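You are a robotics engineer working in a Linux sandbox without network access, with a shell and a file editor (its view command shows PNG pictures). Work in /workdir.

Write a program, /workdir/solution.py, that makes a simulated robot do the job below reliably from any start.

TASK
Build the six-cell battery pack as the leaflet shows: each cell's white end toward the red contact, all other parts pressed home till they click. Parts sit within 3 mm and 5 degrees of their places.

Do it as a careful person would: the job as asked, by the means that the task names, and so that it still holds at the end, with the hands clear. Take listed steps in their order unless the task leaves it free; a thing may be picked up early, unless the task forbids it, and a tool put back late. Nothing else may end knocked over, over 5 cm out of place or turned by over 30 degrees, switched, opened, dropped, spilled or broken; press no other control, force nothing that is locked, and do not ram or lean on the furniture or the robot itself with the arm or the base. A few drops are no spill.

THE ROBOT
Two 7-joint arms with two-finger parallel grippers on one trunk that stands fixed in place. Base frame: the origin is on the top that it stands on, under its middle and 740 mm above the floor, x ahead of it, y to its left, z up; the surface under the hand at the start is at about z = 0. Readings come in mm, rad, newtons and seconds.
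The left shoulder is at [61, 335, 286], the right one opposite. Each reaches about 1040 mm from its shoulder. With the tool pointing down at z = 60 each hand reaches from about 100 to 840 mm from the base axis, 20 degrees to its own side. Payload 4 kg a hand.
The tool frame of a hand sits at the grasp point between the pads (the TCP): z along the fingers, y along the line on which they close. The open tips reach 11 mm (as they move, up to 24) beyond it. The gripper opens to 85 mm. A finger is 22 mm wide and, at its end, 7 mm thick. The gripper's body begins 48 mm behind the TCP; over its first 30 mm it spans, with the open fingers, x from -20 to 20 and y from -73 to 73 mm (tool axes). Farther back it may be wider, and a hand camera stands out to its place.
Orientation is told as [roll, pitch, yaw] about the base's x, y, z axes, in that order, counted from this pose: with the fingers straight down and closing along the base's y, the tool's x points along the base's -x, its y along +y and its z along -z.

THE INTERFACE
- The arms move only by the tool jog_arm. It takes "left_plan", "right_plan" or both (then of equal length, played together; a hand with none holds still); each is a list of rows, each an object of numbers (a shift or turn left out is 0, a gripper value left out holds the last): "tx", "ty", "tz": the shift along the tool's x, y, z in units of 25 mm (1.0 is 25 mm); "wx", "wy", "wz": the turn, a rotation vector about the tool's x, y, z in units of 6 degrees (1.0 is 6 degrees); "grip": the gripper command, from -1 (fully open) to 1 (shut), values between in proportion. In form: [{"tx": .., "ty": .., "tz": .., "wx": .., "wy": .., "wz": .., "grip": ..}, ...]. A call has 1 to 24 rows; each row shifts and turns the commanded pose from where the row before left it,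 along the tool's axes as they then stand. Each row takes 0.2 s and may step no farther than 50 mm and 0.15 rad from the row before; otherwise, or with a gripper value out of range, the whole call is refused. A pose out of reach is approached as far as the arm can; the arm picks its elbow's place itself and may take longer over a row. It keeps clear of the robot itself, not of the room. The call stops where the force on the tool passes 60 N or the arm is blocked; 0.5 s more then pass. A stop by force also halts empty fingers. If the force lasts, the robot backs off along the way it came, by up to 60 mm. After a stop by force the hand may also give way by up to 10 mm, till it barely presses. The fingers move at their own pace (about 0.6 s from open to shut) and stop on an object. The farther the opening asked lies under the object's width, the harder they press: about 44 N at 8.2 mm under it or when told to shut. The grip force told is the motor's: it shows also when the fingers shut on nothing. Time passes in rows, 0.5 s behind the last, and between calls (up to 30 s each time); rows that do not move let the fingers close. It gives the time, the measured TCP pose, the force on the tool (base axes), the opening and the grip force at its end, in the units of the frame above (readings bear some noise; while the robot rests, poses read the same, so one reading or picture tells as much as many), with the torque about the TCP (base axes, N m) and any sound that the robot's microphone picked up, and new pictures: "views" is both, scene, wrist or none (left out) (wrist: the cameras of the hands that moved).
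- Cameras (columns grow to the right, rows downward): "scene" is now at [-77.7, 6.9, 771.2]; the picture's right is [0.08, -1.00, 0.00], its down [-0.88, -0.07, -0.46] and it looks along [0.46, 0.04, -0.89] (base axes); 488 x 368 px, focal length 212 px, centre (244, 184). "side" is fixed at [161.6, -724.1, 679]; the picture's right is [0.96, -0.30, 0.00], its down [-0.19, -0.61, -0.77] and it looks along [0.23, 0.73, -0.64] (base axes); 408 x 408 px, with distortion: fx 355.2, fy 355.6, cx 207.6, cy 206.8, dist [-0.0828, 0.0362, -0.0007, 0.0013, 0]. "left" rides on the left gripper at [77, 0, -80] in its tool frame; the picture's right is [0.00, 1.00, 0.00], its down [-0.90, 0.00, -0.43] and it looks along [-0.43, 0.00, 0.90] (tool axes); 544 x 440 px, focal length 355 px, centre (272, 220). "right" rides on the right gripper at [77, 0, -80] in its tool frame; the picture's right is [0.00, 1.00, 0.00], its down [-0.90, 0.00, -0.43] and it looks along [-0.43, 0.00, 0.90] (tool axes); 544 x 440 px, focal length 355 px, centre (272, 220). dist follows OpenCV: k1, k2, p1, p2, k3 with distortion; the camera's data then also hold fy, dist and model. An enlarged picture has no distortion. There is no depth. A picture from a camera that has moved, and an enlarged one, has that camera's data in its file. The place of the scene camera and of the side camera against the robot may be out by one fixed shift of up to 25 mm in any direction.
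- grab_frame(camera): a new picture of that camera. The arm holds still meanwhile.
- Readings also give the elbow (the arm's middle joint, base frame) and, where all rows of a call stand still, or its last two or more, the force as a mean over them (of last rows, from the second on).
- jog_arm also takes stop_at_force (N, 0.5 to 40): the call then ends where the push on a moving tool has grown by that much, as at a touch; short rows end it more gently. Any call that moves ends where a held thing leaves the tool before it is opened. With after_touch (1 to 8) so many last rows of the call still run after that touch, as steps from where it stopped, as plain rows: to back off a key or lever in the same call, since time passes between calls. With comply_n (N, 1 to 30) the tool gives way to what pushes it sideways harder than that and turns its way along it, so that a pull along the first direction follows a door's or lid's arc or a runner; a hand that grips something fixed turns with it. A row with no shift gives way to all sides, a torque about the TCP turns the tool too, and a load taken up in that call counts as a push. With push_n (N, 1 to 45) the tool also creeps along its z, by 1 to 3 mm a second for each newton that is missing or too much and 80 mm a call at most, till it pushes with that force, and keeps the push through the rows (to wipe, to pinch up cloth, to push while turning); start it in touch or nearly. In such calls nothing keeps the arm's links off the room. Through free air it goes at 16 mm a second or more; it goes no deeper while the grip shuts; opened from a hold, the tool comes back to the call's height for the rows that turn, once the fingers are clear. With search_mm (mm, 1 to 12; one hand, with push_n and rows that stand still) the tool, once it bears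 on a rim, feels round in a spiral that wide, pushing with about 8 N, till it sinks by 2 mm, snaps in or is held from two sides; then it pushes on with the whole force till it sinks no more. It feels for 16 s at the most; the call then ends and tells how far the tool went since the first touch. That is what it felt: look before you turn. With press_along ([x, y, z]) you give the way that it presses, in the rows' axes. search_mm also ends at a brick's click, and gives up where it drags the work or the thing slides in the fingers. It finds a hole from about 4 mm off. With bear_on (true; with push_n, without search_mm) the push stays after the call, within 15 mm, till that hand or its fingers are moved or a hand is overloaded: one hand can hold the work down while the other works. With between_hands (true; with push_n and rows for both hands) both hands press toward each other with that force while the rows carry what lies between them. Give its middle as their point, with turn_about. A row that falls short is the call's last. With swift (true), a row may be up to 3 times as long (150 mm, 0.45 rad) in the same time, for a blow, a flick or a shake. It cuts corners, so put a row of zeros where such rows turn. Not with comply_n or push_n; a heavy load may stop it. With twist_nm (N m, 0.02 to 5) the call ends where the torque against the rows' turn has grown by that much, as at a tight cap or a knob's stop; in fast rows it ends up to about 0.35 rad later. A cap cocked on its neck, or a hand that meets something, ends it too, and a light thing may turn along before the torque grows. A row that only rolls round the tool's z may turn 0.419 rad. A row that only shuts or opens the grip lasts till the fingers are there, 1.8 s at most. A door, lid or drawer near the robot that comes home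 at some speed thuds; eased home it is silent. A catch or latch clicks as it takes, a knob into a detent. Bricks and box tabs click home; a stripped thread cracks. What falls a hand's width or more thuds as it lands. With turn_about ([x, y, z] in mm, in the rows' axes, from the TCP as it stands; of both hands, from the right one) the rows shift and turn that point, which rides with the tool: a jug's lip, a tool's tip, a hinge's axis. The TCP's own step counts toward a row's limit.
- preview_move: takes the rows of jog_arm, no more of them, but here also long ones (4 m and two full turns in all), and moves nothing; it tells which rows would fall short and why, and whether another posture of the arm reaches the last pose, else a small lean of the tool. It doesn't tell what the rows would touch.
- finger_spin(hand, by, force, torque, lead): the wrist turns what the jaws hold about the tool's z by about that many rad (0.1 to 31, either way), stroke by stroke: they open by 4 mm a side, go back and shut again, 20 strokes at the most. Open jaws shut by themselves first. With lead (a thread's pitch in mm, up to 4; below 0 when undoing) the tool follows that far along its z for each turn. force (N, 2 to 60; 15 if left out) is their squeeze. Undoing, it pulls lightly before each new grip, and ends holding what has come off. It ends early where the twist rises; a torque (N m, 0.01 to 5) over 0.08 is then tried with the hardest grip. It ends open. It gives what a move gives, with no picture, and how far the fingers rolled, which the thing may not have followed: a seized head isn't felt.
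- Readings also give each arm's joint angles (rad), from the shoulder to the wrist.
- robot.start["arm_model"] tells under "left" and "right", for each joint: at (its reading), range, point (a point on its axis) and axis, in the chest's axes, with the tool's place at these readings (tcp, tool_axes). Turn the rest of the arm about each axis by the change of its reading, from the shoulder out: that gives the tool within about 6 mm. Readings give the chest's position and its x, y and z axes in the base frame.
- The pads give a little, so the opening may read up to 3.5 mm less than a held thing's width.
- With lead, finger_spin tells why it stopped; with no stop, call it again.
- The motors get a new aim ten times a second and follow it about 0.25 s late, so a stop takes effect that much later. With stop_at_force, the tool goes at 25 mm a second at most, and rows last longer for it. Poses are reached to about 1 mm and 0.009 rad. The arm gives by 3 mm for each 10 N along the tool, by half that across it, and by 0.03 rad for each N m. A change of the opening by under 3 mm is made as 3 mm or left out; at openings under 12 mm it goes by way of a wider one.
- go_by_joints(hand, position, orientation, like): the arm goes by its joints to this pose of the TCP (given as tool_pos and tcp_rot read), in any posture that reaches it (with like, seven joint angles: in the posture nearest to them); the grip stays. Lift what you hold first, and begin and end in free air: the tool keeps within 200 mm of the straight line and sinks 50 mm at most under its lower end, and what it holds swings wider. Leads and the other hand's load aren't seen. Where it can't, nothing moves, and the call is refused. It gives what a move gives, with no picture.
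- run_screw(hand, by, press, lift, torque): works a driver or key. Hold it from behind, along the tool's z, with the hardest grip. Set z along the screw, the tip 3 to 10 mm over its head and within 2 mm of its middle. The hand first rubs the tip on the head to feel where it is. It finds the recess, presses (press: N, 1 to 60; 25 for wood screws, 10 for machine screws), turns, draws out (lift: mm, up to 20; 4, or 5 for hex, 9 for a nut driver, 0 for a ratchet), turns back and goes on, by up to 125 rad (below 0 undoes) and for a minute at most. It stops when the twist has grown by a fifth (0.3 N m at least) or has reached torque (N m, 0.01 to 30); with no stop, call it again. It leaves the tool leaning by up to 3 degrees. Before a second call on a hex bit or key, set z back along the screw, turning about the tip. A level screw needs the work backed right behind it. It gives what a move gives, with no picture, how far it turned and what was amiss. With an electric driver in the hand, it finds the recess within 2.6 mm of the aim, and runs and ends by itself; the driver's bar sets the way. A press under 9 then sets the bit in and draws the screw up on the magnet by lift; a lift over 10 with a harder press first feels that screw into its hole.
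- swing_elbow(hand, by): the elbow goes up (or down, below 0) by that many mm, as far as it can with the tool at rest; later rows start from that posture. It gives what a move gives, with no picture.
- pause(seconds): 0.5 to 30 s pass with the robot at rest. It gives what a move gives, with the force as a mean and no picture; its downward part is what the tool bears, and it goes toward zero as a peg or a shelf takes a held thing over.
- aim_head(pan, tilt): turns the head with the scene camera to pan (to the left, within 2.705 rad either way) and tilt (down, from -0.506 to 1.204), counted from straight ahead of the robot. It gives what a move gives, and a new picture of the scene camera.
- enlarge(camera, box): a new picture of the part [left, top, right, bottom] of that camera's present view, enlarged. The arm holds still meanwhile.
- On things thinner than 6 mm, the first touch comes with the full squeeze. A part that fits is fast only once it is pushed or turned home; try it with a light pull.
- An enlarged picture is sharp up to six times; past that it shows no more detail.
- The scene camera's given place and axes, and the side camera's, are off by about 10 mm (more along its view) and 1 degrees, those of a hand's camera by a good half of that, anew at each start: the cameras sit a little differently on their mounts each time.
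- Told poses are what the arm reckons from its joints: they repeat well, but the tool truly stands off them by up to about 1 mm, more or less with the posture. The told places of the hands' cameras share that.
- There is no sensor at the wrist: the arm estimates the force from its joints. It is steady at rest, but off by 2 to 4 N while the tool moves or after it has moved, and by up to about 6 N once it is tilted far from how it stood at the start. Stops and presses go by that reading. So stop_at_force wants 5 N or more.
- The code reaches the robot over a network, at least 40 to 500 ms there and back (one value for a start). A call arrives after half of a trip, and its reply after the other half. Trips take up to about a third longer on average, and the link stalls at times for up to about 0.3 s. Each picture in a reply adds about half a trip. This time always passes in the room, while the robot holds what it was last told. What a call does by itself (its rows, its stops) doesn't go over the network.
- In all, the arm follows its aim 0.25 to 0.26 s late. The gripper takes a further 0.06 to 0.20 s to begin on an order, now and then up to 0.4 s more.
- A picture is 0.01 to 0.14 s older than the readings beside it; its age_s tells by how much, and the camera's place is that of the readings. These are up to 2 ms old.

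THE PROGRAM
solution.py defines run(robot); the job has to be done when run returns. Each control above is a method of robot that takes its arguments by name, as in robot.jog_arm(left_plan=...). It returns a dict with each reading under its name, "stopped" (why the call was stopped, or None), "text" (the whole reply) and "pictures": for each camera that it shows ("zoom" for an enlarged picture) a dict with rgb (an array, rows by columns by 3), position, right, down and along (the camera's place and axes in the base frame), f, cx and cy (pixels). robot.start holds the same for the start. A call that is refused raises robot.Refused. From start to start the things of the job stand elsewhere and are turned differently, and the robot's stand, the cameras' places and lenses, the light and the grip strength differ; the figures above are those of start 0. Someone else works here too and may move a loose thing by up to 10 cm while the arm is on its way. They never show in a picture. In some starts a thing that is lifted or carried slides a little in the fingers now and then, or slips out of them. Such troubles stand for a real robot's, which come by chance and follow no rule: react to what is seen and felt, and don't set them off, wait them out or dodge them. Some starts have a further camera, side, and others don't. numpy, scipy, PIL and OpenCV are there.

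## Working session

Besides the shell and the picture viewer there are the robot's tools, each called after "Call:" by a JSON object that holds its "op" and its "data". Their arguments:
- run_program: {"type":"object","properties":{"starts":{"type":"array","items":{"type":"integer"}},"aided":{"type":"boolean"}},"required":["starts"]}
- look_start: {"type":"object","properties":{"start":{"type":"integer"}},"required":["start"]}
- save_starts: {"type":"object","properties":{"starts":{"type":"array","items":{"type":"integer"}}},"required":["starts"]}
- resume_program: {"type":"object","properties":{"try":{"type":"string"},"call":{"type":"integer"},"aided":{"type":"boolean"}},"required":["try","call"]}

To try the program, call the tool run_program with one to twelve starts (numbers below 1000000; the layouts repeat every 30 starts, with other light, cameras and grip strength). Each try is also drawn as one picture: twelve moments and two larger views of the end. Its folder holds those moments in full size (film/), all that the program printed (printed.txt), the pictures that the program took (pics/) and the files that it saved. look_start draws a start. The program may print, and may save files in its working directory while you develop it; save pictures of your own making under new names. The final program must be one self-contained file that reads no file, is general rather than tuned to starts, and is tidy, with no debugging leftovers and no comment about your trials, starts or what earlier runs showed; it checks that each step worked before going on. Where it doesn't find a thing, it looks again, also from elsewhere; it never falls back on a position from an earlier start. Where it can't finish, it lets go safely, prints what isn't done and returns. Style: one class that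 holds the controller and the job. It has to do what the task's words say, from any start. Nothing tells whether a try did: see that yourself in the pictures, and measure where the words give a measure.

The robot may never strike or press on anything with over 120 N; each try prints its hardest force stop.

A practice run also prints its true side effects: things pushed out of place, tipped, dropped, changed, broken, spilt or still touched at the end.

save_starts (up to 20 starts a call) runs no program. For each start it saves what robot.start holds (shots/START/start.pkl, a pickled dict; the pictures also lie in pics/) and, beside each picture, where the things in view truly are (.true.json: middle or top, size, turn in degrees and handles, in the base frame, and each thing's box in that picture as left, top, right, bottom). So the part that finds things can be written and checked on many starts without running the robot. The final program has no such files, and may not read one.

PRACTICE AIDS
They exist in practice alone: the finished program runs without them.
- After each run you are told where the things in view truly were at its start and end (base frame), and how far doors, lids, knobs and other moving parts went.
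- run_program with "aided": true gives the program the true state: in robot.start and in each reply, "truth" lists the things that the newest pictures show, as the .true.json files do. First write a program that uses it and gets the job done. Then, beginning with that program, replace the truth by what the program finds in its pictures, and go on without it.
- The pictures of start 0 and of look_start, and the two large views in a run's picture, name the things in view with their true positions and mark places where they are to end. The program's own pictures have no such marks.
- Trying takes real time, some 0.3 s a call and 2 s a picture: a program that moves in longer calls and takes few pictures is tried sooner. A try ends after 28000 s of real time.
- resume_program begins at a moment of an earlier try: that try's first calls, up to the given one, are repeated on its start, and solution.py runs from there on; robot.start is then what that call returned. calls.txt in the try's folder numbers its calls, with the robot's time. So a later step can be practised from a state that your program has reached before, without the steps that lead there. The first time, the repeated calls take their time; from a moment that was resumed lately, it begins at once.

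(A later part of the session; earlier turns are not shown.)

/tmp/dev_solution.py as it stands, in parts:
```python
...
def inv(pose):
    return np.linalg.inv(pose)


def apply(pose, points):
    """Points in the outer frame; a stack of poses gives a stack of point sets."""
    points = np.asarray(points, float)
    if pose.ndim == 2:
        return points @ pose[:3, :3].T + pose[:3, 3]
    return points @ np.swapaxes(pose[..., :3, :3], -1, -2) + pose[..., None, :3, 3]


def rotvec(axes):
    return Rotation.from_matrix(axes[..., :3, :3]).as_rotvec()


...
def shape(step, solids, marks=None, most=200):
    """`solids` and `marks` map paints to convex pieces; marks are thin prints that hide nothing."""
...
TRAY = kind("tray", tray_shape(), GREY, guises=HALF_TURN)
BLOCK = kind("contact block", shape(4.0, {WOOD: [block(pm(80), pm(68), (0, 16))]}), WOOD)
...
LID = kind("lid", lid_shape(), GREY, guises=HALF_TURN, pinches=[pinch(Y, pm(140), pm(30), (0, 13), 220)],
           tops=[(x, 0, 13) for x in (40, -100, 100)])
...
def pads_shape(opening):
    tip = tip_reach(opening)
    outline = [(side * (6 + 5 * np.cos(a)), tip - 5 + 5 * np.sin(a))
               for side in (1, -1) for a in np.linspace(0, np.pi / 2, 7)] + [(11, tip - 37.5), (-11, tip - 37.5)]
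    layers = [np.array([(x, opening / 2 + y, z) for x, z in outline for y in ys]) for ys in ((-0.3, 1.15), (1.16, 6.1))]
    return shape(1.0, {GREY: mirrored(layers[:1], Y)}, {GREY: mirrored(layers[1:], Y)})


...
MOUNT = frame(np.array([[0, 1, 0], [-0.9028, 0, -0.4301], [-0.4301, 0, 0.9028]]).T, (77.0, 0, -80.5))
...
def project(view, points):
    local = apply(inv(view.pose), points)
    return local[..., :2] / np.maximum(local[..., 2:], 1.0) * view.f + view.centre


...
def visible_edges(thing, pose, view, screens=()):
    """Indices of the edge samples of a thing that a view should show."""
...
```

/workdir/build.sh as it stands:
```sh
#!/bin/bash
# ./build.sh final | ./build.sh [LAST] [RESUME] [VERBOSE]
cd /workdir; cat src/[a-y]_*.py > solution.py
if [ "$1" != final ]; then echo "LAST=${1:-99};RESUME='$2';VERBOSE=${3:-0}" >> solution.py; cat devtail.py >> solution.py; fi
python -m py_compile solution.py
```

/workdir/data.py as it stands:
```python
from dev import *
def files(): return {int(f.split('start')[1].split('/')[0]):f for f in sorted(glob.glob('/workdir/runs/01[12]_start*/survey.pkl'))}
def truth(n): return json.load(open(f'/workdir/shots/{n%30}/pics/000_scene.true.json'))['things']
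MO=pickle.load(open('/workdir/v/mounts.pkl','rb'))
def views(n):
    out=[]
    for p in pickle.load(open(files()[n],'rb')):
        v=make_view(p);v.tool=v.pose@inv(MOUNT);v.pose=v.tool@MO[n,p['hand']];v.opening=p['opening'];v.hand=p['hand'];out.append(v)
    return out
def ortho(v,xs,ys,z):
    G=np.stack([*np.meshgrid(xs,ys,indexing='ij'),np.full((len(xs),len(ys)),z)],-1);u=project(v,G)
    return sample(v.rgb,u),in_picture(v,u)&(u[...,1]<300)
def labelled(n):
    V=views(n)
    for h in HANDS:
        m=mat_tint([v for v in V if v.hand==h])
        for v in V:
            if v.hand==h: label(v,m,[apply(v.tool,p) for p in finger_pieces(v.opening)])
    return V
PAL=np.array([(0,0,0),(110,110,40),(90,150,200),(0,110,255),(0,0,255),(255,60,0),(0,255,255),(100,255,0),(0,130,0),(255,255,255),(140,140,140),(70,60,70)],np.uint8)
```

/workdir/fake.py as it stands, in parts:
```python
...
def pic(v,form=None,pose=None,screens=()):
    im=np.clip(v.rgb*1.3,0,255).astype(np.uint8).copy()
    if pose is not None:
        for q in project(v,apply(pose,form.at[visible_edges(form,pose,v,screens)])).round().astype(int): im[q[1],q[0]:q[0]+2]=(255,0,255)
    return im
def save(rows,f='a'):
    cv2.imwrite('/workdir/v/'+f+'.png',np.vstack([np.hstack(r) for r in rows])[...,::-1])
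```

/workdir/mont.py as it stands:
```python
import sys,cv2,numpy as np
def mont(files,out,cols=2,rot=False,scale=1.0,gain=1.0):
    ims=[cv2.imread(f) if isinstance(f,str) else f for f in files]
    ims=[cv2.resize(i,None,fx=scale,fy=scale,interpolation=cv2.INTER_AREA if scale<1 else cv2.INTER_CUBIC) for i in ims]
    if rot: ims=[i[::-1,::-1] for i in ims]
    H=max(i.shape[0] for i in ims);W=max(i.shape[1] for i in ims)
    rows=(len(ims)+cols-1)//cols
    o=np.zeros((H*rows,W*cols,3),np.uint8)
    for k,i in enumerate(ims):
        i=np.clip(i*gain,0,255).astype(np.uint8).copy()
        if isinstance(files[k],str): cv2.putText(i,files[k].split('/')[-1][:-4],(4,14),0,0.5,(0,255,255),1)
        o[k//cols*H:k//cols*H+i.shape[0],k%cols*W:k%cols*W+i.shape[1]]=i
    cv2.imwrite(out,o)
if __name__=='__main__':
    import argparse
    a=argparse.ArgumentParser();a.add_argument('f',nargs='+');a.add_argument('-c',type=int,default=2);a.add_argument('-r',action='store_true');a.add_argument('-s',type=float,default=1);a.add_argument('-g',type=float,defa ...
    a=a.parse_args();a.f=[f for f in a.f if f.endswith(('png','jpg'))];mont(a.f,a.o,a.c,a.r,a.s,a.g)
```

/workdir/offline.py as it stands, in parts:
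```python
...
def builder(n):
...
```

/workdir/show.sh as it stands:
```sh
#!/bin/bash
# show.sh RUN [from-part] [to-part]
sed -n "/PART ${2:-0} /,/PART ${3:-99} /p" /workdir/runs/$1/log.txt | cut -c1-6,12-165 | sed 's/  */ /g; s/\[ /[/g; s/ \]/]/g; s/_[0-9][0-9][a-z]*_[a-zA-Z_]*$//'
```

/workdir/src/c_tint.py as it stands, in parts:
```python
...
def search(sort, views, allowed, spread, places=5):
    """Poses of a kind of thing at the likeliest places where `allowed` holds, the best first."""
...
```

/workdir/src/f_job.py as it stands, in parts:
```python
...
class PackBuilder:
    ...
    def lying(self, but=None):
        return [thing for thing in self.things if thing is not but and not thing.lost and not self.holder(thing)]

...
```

View /workdir/v/a.png

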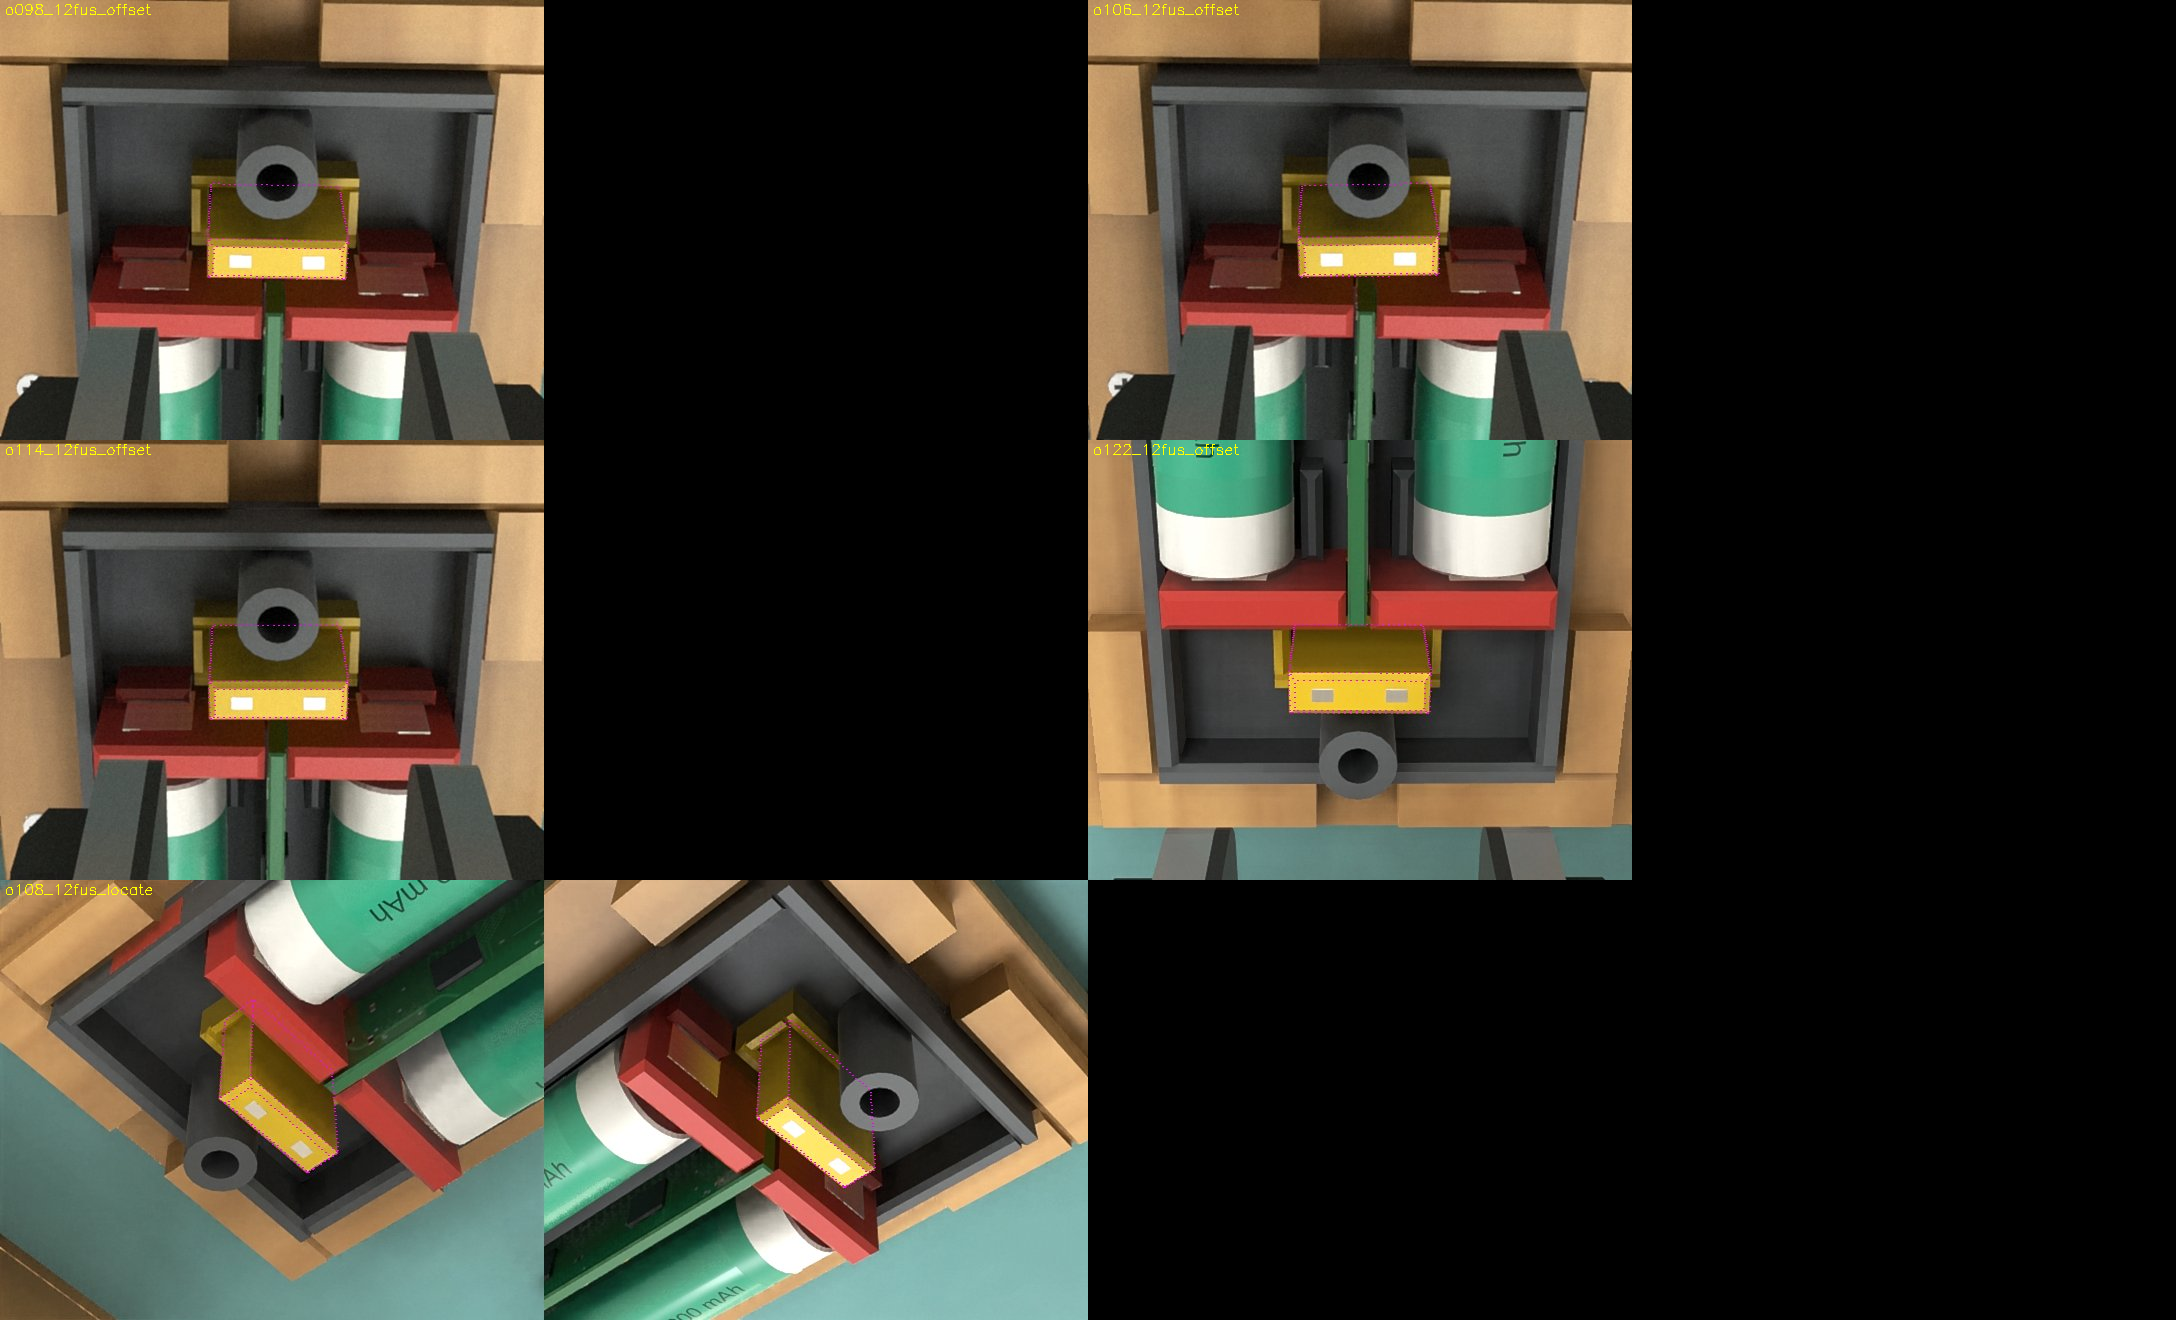

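```bash
cd /workdir && cat > clicks.py <<'E'
import sys,glob,re,collections
for d in sorted(sum([glob.glob('runs/%s_start*'%r) for r in sys.argv[1:]],[])):
    out=[];cur=None
    for l in open(d+'/log.txt'):
        if ' PART ' in l: cur=l.split()[-1][:2];out.append('|'+cur) if cur!='ce' else 0
        if cur=='ce': continue
        m=re.search(r"push_n': (\d+)(, 'search)?.* w ([\d.]+)",l)
        if m: out.append(('s' if m[2] else 'g' if float(m[3])>1 else 'p')+m[1]+('*' if 'snap' in l else ''))
        elif 'snap' in l: out.append('c*')
    print(d[5:],' '.join(out))
E
python clicks.py 024 026
```

```text
024_start16 |br g18 p18* |br g18* |br g18* |br g18 p18* |bo g18* |sw s12* |fu
024_start2 |br g18* |br g18* |br g18* |br g18* |bo g18* |sw g18* |fu g18 p18 p30 p45 g18 p18 p30 p45 c* |li g18 p18 p30* |pi g18 p18 p30* |pi g18 p18 p30*
024_start3 |br g18* |br g18* |br g18* |br g18* |bo g18* |sw s12 s12 g18* |fu g18* |li g18 p18 p30* |pi s12 g18 p18 p30 p45* |pi g18 p18*
024_start5 |br g18* |br g18* |br g18* |br g18* |bo g18* |sw g18* |fu g18 p18 p30 p45 g18 p18 p30 p45 g18 p18 p30 p45 g18 p18 p30* |li g18* |pi g18 p18 p30 p45 s12 g18 p18 p30 p45 s12 g18 p18 p30* |pi s12 g18 p18 p30 p45*
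024_start6 |br s12* |br g18* |br g18* |br g18* |bo g18* |sw s12 g18 p18 p30 p45 g18* |fu s12 g18* |li g18 p18 p30* |pi s12* |pi s12 s12 g18 p18 p30*
024_start8 |br g18* |br g18* |br g18* |br g18* |bo g18* |sw g18* |fu g18* |li g18 p18 p30* |pi g18 p18 p30* |pi g18*
026_start13 |br c* |br g18* |br c* s12 s12
026_start16 |br g18 p18* |br g18* |br g18* |br s12* |bo s12* |sw s12* |fu g18* |li s12 s12 s12 g18* |pi g18* |pi g18 p18*
026_start18 |br g18* |br g18* |br g18* |br c* |bo g18* |sw g18* |fu g18 p18 p30 p45 c* |li g18* |pi g18 p18 p30* |pi g18 p18*
026_start21 |br g18* |br g18* |br g18* |br g18* |bo g18* |sw s12* |fu s12 g18* |li g18* |pi s12 g18 p18 p30* |pi g18 p18 p30*
026_start22 |br g18* |br g18* |br g18* |br s12 g18 p18* |bo g18 p18 p30 p45 g18* |sw g18* |fu g18 p18 p30 p45 g18 p18 p30 p45 g18 p18 p30 p45 g18 p18 p30 p45 c* |li s12* |pi s12 g18 p18 p30* |pi g18*
026_start9 |br g18* |br g18* |br g18* |br g18* |bo g18* |sw c* |fu g18* |li g18 p18 p30* |pi g18 p18 p30* |pi g18 p18 p30*
```

```bash
cd /workdir && ./show.sh 026_start22 10 11 | head -40; ./show.sh 026_start16 13 15 | head -70
```

```text
 895.2 PART 10 board
 912.1 relate [0.9 0.7 -1.2]
 912.1 locate True [458. 63. 12.9 -3.1 -112.6 -4.4] moved [2.2 7.6] sup 0.75 like 0.35 o067
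 912.1 PICK right w 28.0 cost 1.6 tilt 8 tip [0.7 0. 28.3] appr [-0.87 0. 0.5]
 936.9 refit r [-0.2 0.1 -0.] [0.1 0. 0.] (77 77 66) o068
 941.2 shut r 28.1
 942.7 hold r w 28.0 slide 0.0 moved [0.2 -0.3 0.2] [-0.3 0.4 0.2] (63 64 50) o069
 942.7 HANDOVER from right w 8.0 cost 1.3 tip [0. -0. 16.] at [320. 149. 74.]
 965.8 refit l [-2.4 -2.1 0.9] [-0.1 -0. 0.] (55 77 81) o070
 970.8 shut l 7.9
 982.5 hold l w 8.0 slide 0.25 moved [-0.1 0.4 0.1] [-0.9 0.6 -0.3] (63 63 61) o071
 982.5 INSERT left
 994.2 sight l [-0.6 0.4 0.3] [-0. -0.1 -0.1] (75 75 74) o072
 998.6 cmd l {'push_n': 18} [368.8, -34.5, 56.8] F [1.8, -0.9, 19.9] w 7.9
1004.3 inserted, click 0
1004.3 sight l [-0.9 0.6 0.] [-0.1 -0.1 -0.] (72 73 73) o073
1004.3 offset [4.5 0.8] [-0.3 0.2 4.5 -0.7 0.2 0.1] (72 73 73 70 79 76) o074
1009.4 cmd l {'push_n': 18} [370.3, -34.0, 67.5] F [1.6, 0.3, 19.2] w 0.0
1011.1 cmd l {'push_n': 30} [369.3, -33.8, 67.1] F [1.3, -1.6, 31.0] w 0.0
1012.8 cmd l {'push_n': 45} [369.3, -33.8, 67.0] F [1.4, -0.4, 48.2] w 0.0
1017.1 pressed, height -0.2
1017.1 MISHAP 75 Mishap('it did not go home') 
1032.3 relate [0.6 0.1 -0.9]
1032.3 locate True [370.6 -34.7 18.2 -0. 0. -0.1] moved [4.3 0.8] sup 0.72 like 0.35 o076
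1032.3 PICK right w 8.0 cost 0.4 tilt 0 tip [0. -0. 16.] appr [0. -0. -1.]
1046.7 refit r [-0.1 4.3 -0.] [0. -0. 0.1] (75 85 85) o077
1050.9 shut r 7.9
1052.4 hold r w 8.0 slide 0.0 moved [0.3 -0.4 0.2] [0.3 0.8 -0.1] (68 62 59) o078
1052.4 INSERT right
1062.7 sight r [0.3 0.1 -0.7] [0.1 0.1 -0.1] (87 87 87) o079
1064.9 cmd r [370.4, -34.8, 59.7] F [-0.8, 0.7, 1.0] w 7.9 stopped in row 9 (right hand): the force on the tool changed
1067.6 creep r False [0.1 0.1 -2.6 0. 0.3 -0.1]
1067.6 cmd r {'push_n': 18} [370.2, -35.1, 58.4] F [-1.4, 0.8, 18.4] w 7.9 heard: snap
1073.3 inserted, click 1
1073.3 PART 11 thermal switch
1199.9 PART 13 lid
1210.3 locate True [197.2 -16.8 0. 0. 0. -48.1] moved [3.4 0.9] sup 0.97 like 0.76 o094
1210.3 PICK left w 60.0 cost 0.8 tilt 0 tip [6. 0. 4.] appr [0. 0. -1.]
1225.4 refit l [3.7 -2. -0.1] [-0. -0. 0.1] (71 87 87) o095
1230.0 shut l 60.0
1231.5 hold l w 60.0 slide 0.0 moved [0.6 -0.2 0.5] [-0.1 -0.3 0.1] (81 69 81) o096
1231.5 INSERT left
1238.1 sight l [-0.1 4. -1.4] [0. -0.1 0.1] (66 65 69) o097
1244.2 cmd l [419.0, -35.7, 55.5] F [-2.2, 1.5, 0.8] w 60.0 stopped in row 4 (left hand): the force on the tool changed 
1245.7 creep l False [0.9 0.2 -12.1 -0.1 0.2 -0.1]
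1245.7 cmd l {'push_n': 12, 'search_mm': 3} [416.2, -36.1, 55.2] F [0.4, -4.2, 8.2] w 60.0 the left tool went since the first touch: [-2.7, -0.3, 0.0]
1264.0 MISHAP 98 Mishap('it caught on the rim of its seat') 
1264.0 INSERT left
1266.3 sight l [0.8 1.7 -0.8] [0. -0.1 -0.1] (75 80 78) o099
1272.4 cmd l [420.4, -37.7, 55.5] F [-1.1, 0.1, 1.8] w 60.0 stopped in row 4 (left hand): the force on the tool changed 
1273.8 creep l False [0.6 -0.4 -11.5 -0.1 0. -0.1]
1273.8 cmd l {'push_n': 12, 'search_mm': 3} [420.9, -34.8, 55.4] F [-4.6, -0.7, 9.4] w 60.0 the left tool went since the first touch: [0.3, 3.2, 0.0]
1292.2 MISHAP 100 Mishap('it caught on the rim of its seat') 
1292.2 PUTDOWN left
1310.6 locate True [231.1 -28. -0. -0. 0. -119.9] moved [2.6 0.1] sup 0.96 like 0.78 o101
1310.6 PICK left w 60.0 cost 0.6 tilt 0 tip [6. 0. 4.] appr [0. 0. -1.]
1315.7 refit l [-0.7 -1.9 -0.1] [-0.1 0. 0.] (82 82 82) o102
1320.5 shut l 60.0
1322.1 hold l w 60.0 slide 0.0 moved [0.4 -0.2 0.3] [-0.1 -0.5 -0.1] (80 67 80) o103
1322.1 INSERT left
1326.1 sight l [1.3 0.8 -0.3] [0. -0. 0.1] (81 81 80) o104
1332.2 cmd l [420.6, -38.6, 55.0] F [-2.0, -1.1, 0.9] w 60.0 stopped in row 4 (left hand): the force on the tool changed 
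1333.6 creep l False [0.9 0.1 -11.1 0. 0.2 0.1]
1333.6 cmd l {'push_n': 12, 'search_mm': 3} [419.2, -43.6, 45.4] F [-0.9, 2.0, 3.8] w 60.0 the left tool went since the first touch: [-1.8, -4.2, -9.5] sto
1339.7 cmd l {'push_n': 18} [418.8, -43.4, 44.0] F [-0.8, -0.9, 19.4] w 60.0 heard: snap
1345.4 inserted, click 1
1345.4 PART 14 pin
1361.4 locate True [305.4 -175.1 6.5 117.1 19.3 -117.1] moved [2.7 27.5] sup 0.65 like 0.57 o105
1361.4 PICK left w 5.0 cost 1.5 tilt 0 tip [5.4 0. -13.5] appr [1. 0. 0.]
1378.8 refit l [-5.9 -5.3 0.] [0. -0.1 0.3] (25 90 48) o106
1383.1 shut l 12.5
1386.0 MISHAP 107 Mishap('the fingers did not get hold of it') 
1401.1 locate True [302.9 -177.8 6.5 117.2 19.2 -117.2] moved [3.7 0.1] sup 0.74 like 0.68 o108
1401.1 PICK left w 5.0 cost 3.0 tilt 0 tip [4.6 0. -13.5] appr [1. 0. 0.]
1420.6 refit l [-3.7 -1.9 0.] [0. -0.1 0.5] (47 89 52) o109
1424.7 shut l 12.5
1427.1 MISHAP 110 Mishap('the fingers did not get hold of it') 
1438.3 locate True [303.6 -176.8 6.5 116.6 20.2 -116.6] moved [1.2 1.] sup 0.67 like 0.67 o111
1438.3 PICK left w 5.0 cost 4.4 tilt 0 tip [4.6 0. -13.5] appr [1. 0. 0.]
1452.2 refit l [-4.7 -2.2 0.] [0. -0.1 0.4] (39 87 56) o112
1456.5 shut l 4.9
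1458.0 hold l w 5.0 slide 0.0 moved [0.2 0.8 0.2] [0. -4.8 0.1] (85 84 85) o113
1458.0 HANDOVER from left w 13.0 cost 5.4 tip [0. -0. 1.6] at [320. 158. 131.]
1472.3 refit r [2.2 1.2 -0.] [-0.1 0. 0.] (85 85 45) o114
1477.3 shut r 12.5
1483.4 hold r w 12.5 slide 0.0 moved [-0.2 0.2 -0.2] [-0.7 0.6 -0.] (83 82 77) o115
1483.4 INSERT right
1491.7 sight r [-0.7 -0.8 0.1] [0. 0. -0.2] (99 99 72) o116
1494.2 cmd r [418.6, -165.5, 64.5] F [1.2, -0.7, 2.8] w 12.5 stopped in row 8 (right hand): the force on the tool changed
1496.6 creep r False [0. -0.3 -4.9 0.2 0.1 0.1]
1496.6 cmd r {'push_n': 18} [418.3, -165.9, 60.1] F [2.2, 1.4, 19.0] w 12.5 heard: snap
1501.9 inserted, click 1
1501.9 PART 15 pin
```

```bash
cd /workdir && for d in runs/024_start* runs/026_start*; do echo $d $(grep bench $d/log.txt | sed 's/.*)\] //; s/array//g'); grep -E "refit [lr]" $d/log.txt | sed 's/.*refit \([lr]\) \[\([^]]*\)\].*/\1 \2/' | awk '{d=sqrt($2*$2+$3*$3); printf "%s%.1f ", $1, d} END{print ""}'; done; ./show.sh 026_start16 0 1
```

```text
runs/024_start16 [([ 3.1, 6.7, -2.9, -0.4, -0.5, -0.1]), ([-1.4, -1.5, -1.6, -0.7, -0.2, 0.2])]
r0.7 l5.4 l2.1 r2.7 l5.2 r3.0 r1.6 l5.2 r0.1 r1.3 r0.8 r1.3 r1.2 r1.5 l3.7 r1.1 l3.7 l2.2 l3.9 r2.1 
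runs/024_start2 [([ 2.3, -0.4, -6.1, 0.5, 0.2, 0.6]), ([4.5, 6.5, 9.1, 0.7, 0.1, 0.4])]
r0.4 l1.9 l0.9 r0.1 l1.3 r0.8 l0.9 l2.5 r0.4 l0.3 l0.7 l0.8 l0.4 l0.7 l0.3 r2.4 l1.4 r0.6 l1.7 l0.9 r0.5 l0.7 r1.1 l1.1 r0.7 r0.2 r0.2 l0.9 
runs/024_start3 [([-1.8, 2.7, 6.2, -0.3, 0. , -0.4]), ([ -3.6, -1.3, -11.2, 0.5, -0.4, 0.1])]
r0.4 l0.9 r0.3 l1.2 r0.9 l0.4 l0.4 r0.7 l0.8 l0.4 l0.3 l0.0 l1.3 l0.5 l1.2 r1.1 l1.4 r0.7 l0.9 r0.5 r0.4 l0.4 r1.5 r0.2 l1.3 l0.9 r0.8 
runs/024_start5 [([ 1.9, -2.3, -1.8, 0.5, 0.2, -0.3]), ([ 2.2, 3. , -6.9, -0. , 0.1, 0.2])]
r0.4 l1.6 r0.3 l0.8 l0.4 r1.1 r0.6 l0.9 l0.1 l0.2 r0.8 l0.3 r1.4 r0.3 r0.7 l0.7 l1.0 r1.1 r0.4 r0.4 l1.4 l0.3 l0.4 r0.9 l1.3 r0.3 l0.9 l1.0 r0.6 l0.3 r1.2 
runs/024_start6 [([ -0.1, -3.5, -12.6, 0.5, -0.5, -0.3]), ([ 1.5, -1.7, 11.5, 0.4, 0.7, -0.5])]
l0.3 r0.2 r0.4 r0.4 l0.6 r0.3 l1.0 r0.3 l0.9 r0.4 r1.8 l0.5 l0.3 l0.9 l1.8 l1.7 r1.8 l1.8 r0.6 l0.9 l0.9 r0.8 l0.6 r0.4 r0.9 l0.9 r0.2 r0.4 l1.3 l1.0 r0.4 l0.4 r0.3 l1.1 
runs/024_start8 [([ 0.6, 3. , -1.4, -0.3, -0.4, -0.3]), ([-6.8, -0.7, 10.9, 0.5, 0.4, -0.4])]
l1.4 r0.3 l0.6 r0.1 l1.4 r0.5 r0.3 l0.9 l1.6 l0.8 r0.2 l0.7 r0.1 r0.3 l2.0 l1.4 r0.1 r0.8 l0.4 l0.6 r0.4 l0.2 r0.2 l0.1 r0.2 r0.7 l1.2 
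runs/026_start13 [([-1.8, -3.1, -2. , 0.6, -0.4, 0. ]), ([-0.8, 0.8, -0.4, -0. , 0.2, 0.1])]
l0.5 r0.8 l0.4 r0.4 r1.1 l0.3 l0.4 r0.6 r0.6 l0.1 
runs/026_start16 [([ 3.2, 6.9, -3.1, -0.3, -0.5, -0. ]), ([-1.3, -1.5, -1.8, -0.7, -0.2, 0.2])]
r1.7 l0.4 l2.6 r0.1 l4.8 l1.0 r0.4 l3.1 l1.6 r1.6 r1.2 l5.3 r1.2 r0.2 r0.6 r1.0 r0.9 r3.4 l3.1 r0.8 l3.7 l4.5 l2.9 r2.9 l4.2 l2.0 l7.9 l4.2 l5.2 r2.5 l2.9 r2.5 
runs/026_start18 [([ 2. , -2.4, -10.1, -0.3, 0. , 0.6]), ([0.6, 0.4, 6.3, 0.3, 0.3, 0.3])]
r0.2 l1.3 l2.7 r1.5 l1.3 r1.8 l1.1 l1.9 l1.9 r0.9 l0.4 r0.9 r0.8 r2.0 r0.7 l0.4 l0.7 l0.6 l0.4 l0.7 r0.8 l0.7 r1.5 r0.5 l0.7 r2.3 r0.5 l0.8 l0.2 r1.1 
runs/026_start21 [([ 6.5, 1.4, 3.1, 0.3, -0.5, -0.2]), ([-2.6, -4.1, -0. , -0.5, 0.1, 0.6])]
r0.4 l0.9 l0.3 r0.4 l1.2 r0.7 r0.3 l0.9 l0.1 r1.1 l0.4 l0.9 r1.1 l0.7 l3.2 r0.4 l0.9 r0.4 l1.2 r0.6 r0.6 l0.9 l0.4 r1.0 r0.3 l0.3 
runs/026_start22 [([-4.1, -1.4, -1.2, 0.2, -0.3, -0.9]), ([-0.8, 0.5, 6.5, 0.3, -0.1, 0.1])]
r2.2 l0.8 r0.8 l0.5 r0.5 l1.2 l2.4 r1.7 l1.4 r0.6 l0.9 r1.7 r0.5 r0.2 r0.2 l3.2 r4.3 r0.1 l0.6 l1.2 r1.1 l1.2 l1.4 l1.5 r0.7 r0.6 l0.6 r1.4 l2.0 r1.2 
runs/026_start9 [([ 3.4, -2.3, -11. , 0.8, -0.1, -0. ]), ([ 2.9, 3.1, 8.5, 0. , -0.4, 0.8])]
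l1.0 r0.4 l0.4 r0.7 r0.1 l0.7 l1.0 r0.8 l0.7 l0.8 l1.4 l1.1 l1.1 l0.3 r2.3 r0.5 l1.2 r0.3 l1.6 r1.5 r0.2 l0.9 l1.7 r0.8 
 62.3 PART 0 red bridge
 97.1 relate [0.1 0.7 0.]
 97.1 locate True [488. 21.3 2.7 -10.4 89.6 10.4] moved [1.3 5.3] sup 0.85 like 0.76 o001
 97.1 PICK right w 52.4 cost 0.0 tilt 0 tip [1.9 0. 0.] appr [1. 0. 0.]
 106.2 refit r [-0.1 -1.7 0.] [0. -0. 0.1] (94 94 63) o002
 110.9 shut r 52.4
 112.4 hold r w 52.5 slide 0.0 moved [0.1 -0.1 0.1] [-0.3 -1. -0.2] (82 82 70) o003
 112.4 HANDOVER from right w 5.4 cost 6.3 tip [0. -13.1 -0.7] at [320. 0. 130.]
 130.4 refit l [0.2 -0.4 0.2] [1. 0.5 0.9] (95 95 84) o004
 130.4 cmd l [333.7, 20.0, 150.7] F [-1.6, 0.6, 3.5] w 12.9 stopped in row 13 (left hand): the force on the tool changed
 134.6 creep l False [0.5 -0.2 -5.3 -0.1 0.2 0.]
 136.0 MISHAP 5 Mishap('the fingers did not get hold of it') 
 136.0 HANDOVER from right w 5.4 cost 7.4 tip [0. -13.1 -0.7] at [280. 160. 80.]
 141.9 REFUSED go_by_joints [271. 155. 96.] [1.4 0.6 0. 2. 1.1 0.4 -1.9]
 162.7 refit l [-0.7 -2.5 1.] [0.7 -0.1 0.7] (82 92 83) o006
 162.7 cmd l [309.9, 160.5, 96.1] F [-1.3, -0.5, 2.2] w 12.9 stopped in row 13 (left hand): the force on the tool changed
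 166.7 creep l False [-0.3 -0.5 -7.7 -0.2 -0.2 0.2]
 168.1 MISHAP 7 Mishap('the fingers did not get hold of it') 
 168.1 PUTDOWN right
 197.0 locate True [260. 60.4 2.7 -23.3 87.8 23.3] moved [0.6 0.] sup 0.90 like 0.75 o008
 197.0 PICK right w 52.4 cost 0.1 tilt 0 tip [1.9 0. 0.] appr [1. 0. 0.]
 211.0 refit r [0. -0.1 -0.1] [0. -0. 0.2] (92 92 92) o009
 215.9 shut r 52.4
 217.4 hold r w 52.5 slide 0.0 moved [0.3 0. 0.2] [-0.1 0.9 -0.2] (78 78 62) o010
 217.4 HANDOVER from right w 5.4 cost 7.2 tip [0. 13.1 -0.7] at [320. -160. 130.]
 241.1 refit l [-4.2 -2.3 -0.9] [-0.3 0.5 0.4] (82 94 89) o011
 246.3 shut l 5.3
 251.7 hold l w 5.5 slide 0.0 moved [-1. 0.2 -0.7] [0.4 3.2 0.3] (59 72 77) o012
 251.7 INSERT left
 260.9 sight l [-2.1 -1.3 -2.3] [0.1 -0. 0.] (44 88 64) o013
 265.4 cmd l {'push_n': 18} [402.0, -142.9, 44.6] F [-0.2, -1.2, 20.1] w 5.3
 271.9 inserted, click 0
 271.9 sight l [-2.8 -0.6 -3.] [0. -0. 0.2] (35 67 55) o014
 271.9 offset [1.6 0.4] [-0.2 0.4 1.5 0.1 -0.1 -0.3] (35 67 55 86 69 69) o015
 277.1 cmd l {'push_n': 18} [416.0, -140.9, 55.4] F [1.2, -0.6, 18.4] w 0.0 heard: snap
 281.2 pressed, height -0.8
 281.2 PART 1 blue bridge
```

```bash
cd /workdir && cat offline.py; ls runs/026_start16/pics | head -20; ls runs/026_start16/*.pkl | head -30 | xargs -n1 basename | tr '\n' ' '
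```

```text
from data import *
def builder(n):
    f=f'/tmp/b{n}.pkl'
    start=pickle.load(open(f'/workdir/shots/{n}/start.pkl','rb'))
    b=PackBuilder(Record(start=start,Refused=KeyError));V=[]
    for p in pickle.load(open(files()[n],'rb')):
        b.now=dict(b.now);b.now[p['hand']+'_opening']=p['opening'];V.append(b.view_of(p['hand'],p))
    b.survey=lambda t=0:V[2:] if not t else []
    b.robot.start=dict(start,pictures={v.hand:p for v,p in zip(V,pickle.load(open(files()[n],'rb'))[:2])})
    b.find_bench();return b,V
def plans(n):
    t=time.time();b=cached(n);print(n,'stock',round(time.time()-t),[x.sort.name for x in b.things if x.lost],end=' ')
    for sort,seats in leaflet_steps():
        part=next(x for x in b.things if x.sort is sort and not x.home);t=time.time()
        if part.lost: part.home=True;continue
        part.pose=canonical(sort,part.pose)
        try:
            p=b.plan_pick(part,seats);c=b.seating(p.hand,part,seats,p.width,p.grip[None],.5)[0][0];m='D'
            if not np.isfinite(c):
                h=b.plan_handover(p.hand,part,p.width,p.grip,b.takeovers(OTHER[p.hand],part,seats),.8);m,c=('H%d'%h.width,h.cost) if h else ('RELAY',0)
            print('%s:%s%d t%d %.0f%s %.0f(%ds)|'%(sort.name.split()[-1][:2],p.hand[0],p.width,tilt(p.pose@p.grip),p.cost,m,c,time.time()-t),end='')
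        except Mishap as e: print(sort.name,'FAIL',apply(part.pose,sort.shape.middle),end='|')
        part.pose,part.home=b.the(TRAY).pose@seats[0],True
    print(flush=True)
def cached(n):
    f=f'/tmp/b{n}.pkl';K={s.name:s for s,_ in STOCK}
    if not os.path.exists(f):
        b,V=builder(n);pickle.dump(([(t.sort.name,t.pose,t.lost) for t in b.things],b.keep_out,b.border,b.mount),open(f,'wb'))
    b=PackBuilder(Record(start=pickle.load(open(f'/workdir/shots/{n}/start.pkl','rb')),Refused=KeyError))
    T,b.keep_out,b.border,b.mount=pickle.load(open(f,'rb'));b.things=[Record(sort=K[s],pose=p,lost=l,home=False) for s,p,l in T]
    return b
if __name__=='__main__':
    for n in sys.argv[1:]: plans(int(n))
000_left.json
000_left.png
000_right.json
000_right.png
000_scene.json
000_scene.png
000_side.json
000_side.png
004_left.json
004_left.png
007_right.json
007_right.png
010_left.json
010_left.png
014_right.json
014_right.png
018_left.json
018_left.png
022_right.json
022_right.png
mishap005.pkl mishap007.pkl mishap098.pkl mishap100.pkl mishap107.pkl mishap110.pkl o001_00bri_locate.pkl o003_00bri_hold.pkl o008_00bri_locate.pkl o010_00bri_hold.pkl o012_00bri_hold.pkl o016_01bri_locate.pkl o018_01bri_locate.pkl o020_01bri_hold.pkl o022_01bri_hold.pkl o024_02bri_locate.pkl o026_02bri_hold.pkl o028_02bri_hold.pkl o030_03bri_locate.pkl o032_03bri_hold.pkl o034_03bri_hold.pkl o036_04cel_locate.pkl o038_04cel_hold.pkl o042_05cel_locate.pkl o044_05cel_hold.pkl o048_06cel_locate.pkl o050_06cel_hold.pkl o054_07cel_locate.pkl o056_07cel_hold.pkl o060_08cel_locate.pkl 
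```

```bash
cd /workdir && ./build.sh final && cat data.py && cat > t_cal.py <<'E'
from fake import *
n=int(sys.argv[1]);b,V=builder(n)
print([np.r_[(inv(MOUNT)@m)[:3,3],np.degrees(rotvec(inv(MOUNT)@m))].round(1) for m in b.mount.values()])
h=sys.argv[2];own=[v for v in V if v.hand==h][1:]
R=[]
for v in own[:4]:
    im=pic(v,pads_shape(v.opening),v.tool)
    for t in b.lying():
        if t.sort in (TRAY,LID,BLOCK):
            for q in project(v,apply(t.pose,t.sort.shape.at[visible_edges(t.sort.shape,t.pose,v)])).round().astype(int): im[q[1],q[0]]=(255,0,255)
    R.append(im)
save([R[:2],R[2:]])
E
python t_cal.py 16 left
```

```text
from dev import *
def files(): return {int(f.split('start')[1].split('/')[0]):f for f in sorted(glob.glob('/workdir/runs/01[12]_start*/survey.pkl'))}
def truth(n): return json.load(open(f'/workdir/shots/{n%30}/pics/000_scene.true.json'))['things']
MO=pickle.load(open('/workdir/v/mounts.pkl','rb'))
def views(n):
    out=[]
    for p in pickle.load(open(files()[n],'rb')):
        v=make_view(p);v.tool=v.pose@inv(MOUNT);v.pose=v.tool@MO[n,p['hand']];v.opening=p['opening'];v.hand=p['hand'];out.append(v)
    return out
def ortho(v,xs,ys,z):
    G=np.stack([*np.meshgrid(xs,ys,indexing='ij'),np.full((len(xs),len(ys)),z)],-1);u=project(v,G)
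    return sample(v.rgb,u),in_picture(v,u)&(u[...,1]<300)
def labelled(n):
    V=views(n)
    for h in HANDS:
        m=mat_tint([v for v in V if v.hand==h])
        for v in V:
            if v.hand==h: label(v,m,[apply(v.tool,p) for p in finger_pieces(v.opening)])
    return V
PAL=np.array([(0,0,0),(110,110,40),(90,150,200),(0,110,255),(0,0,255),(255,60,0),(0,255,255),(100,255,0),(0,130,0),(255,255,255),(140,140,140),(70,60,70)],np.uint8)
[array([ 3.1,  7.1, -2.9, -0.2, -0.5, -0.1]), array([-1.3, -1.3, -1.7, -0.6, -0.2,  0.2])]
```

View /workdir/v/a.png

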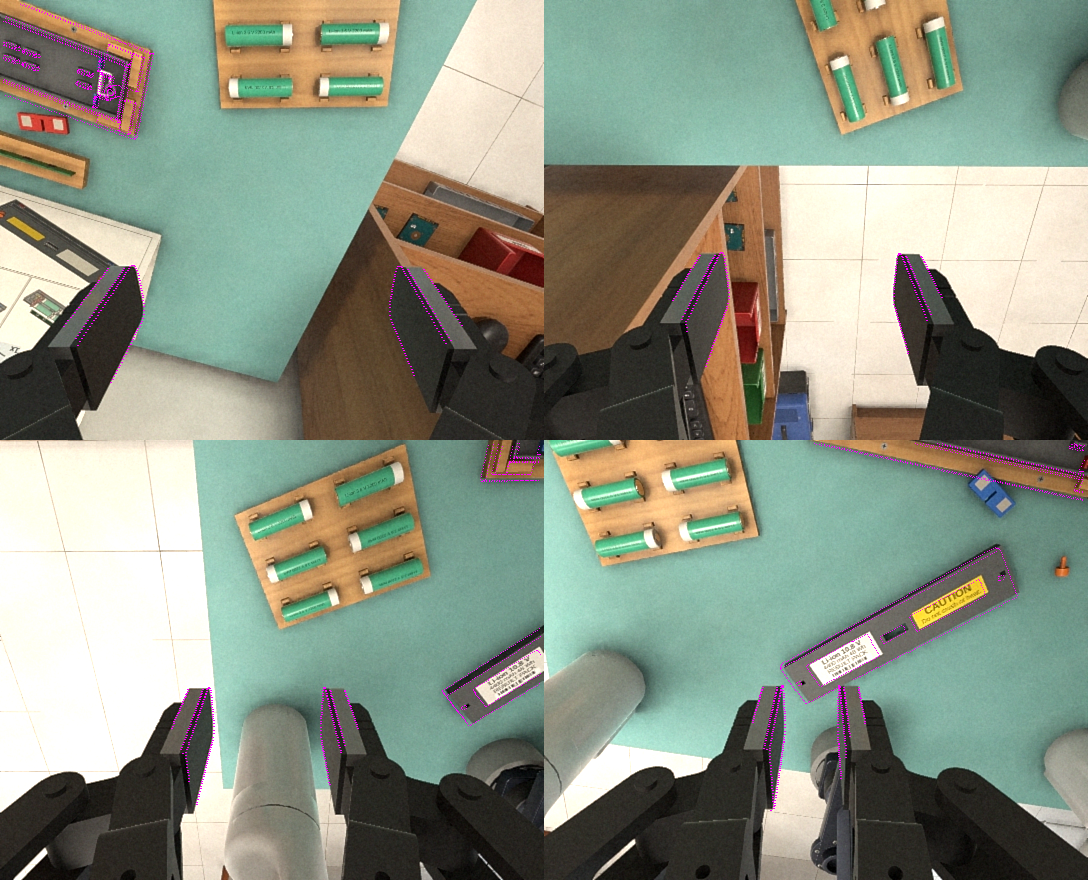

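```bash
cd /workdir && cat runs/026_start16/pics/010_left.json; echo; cat runs/026_start16/pics/014_right.json; echo; grep -l dist runs/0*/pics/000_left.json runs/0*/pics/000_right.json shots/*/pics/000_left.json | head; cd runs/026_start16; python ../../mont.py o106*refit.jpg o109*refit.jpg o113*hold.jpg o097*sight.jpg o096*hold.jpg o006*refit.jpg -c 3 -s 0.9
```

```text
{"position": [369.6, 280.2, 399.4], "right": [-1.0, 0.0039, -0.0014], "down": [0.0029, 0.902, 0.4317], "along": [0.0029, 0.4317, -0.902], "f": 354.8, "cx": 272.0, "cy": 220.0, "age_s": 0.109}
{"position": [361.8, -216.7, 400.5], "right": [-0.8661, 0.5, 0.0012], "down": [0.4515, 0.7811, 0.4314], "along": [0.2148, 0.3742, -0.9021], "f": 354.8, "cx": 272.0, "cy": 220.0, "age_s": 0.121}
```

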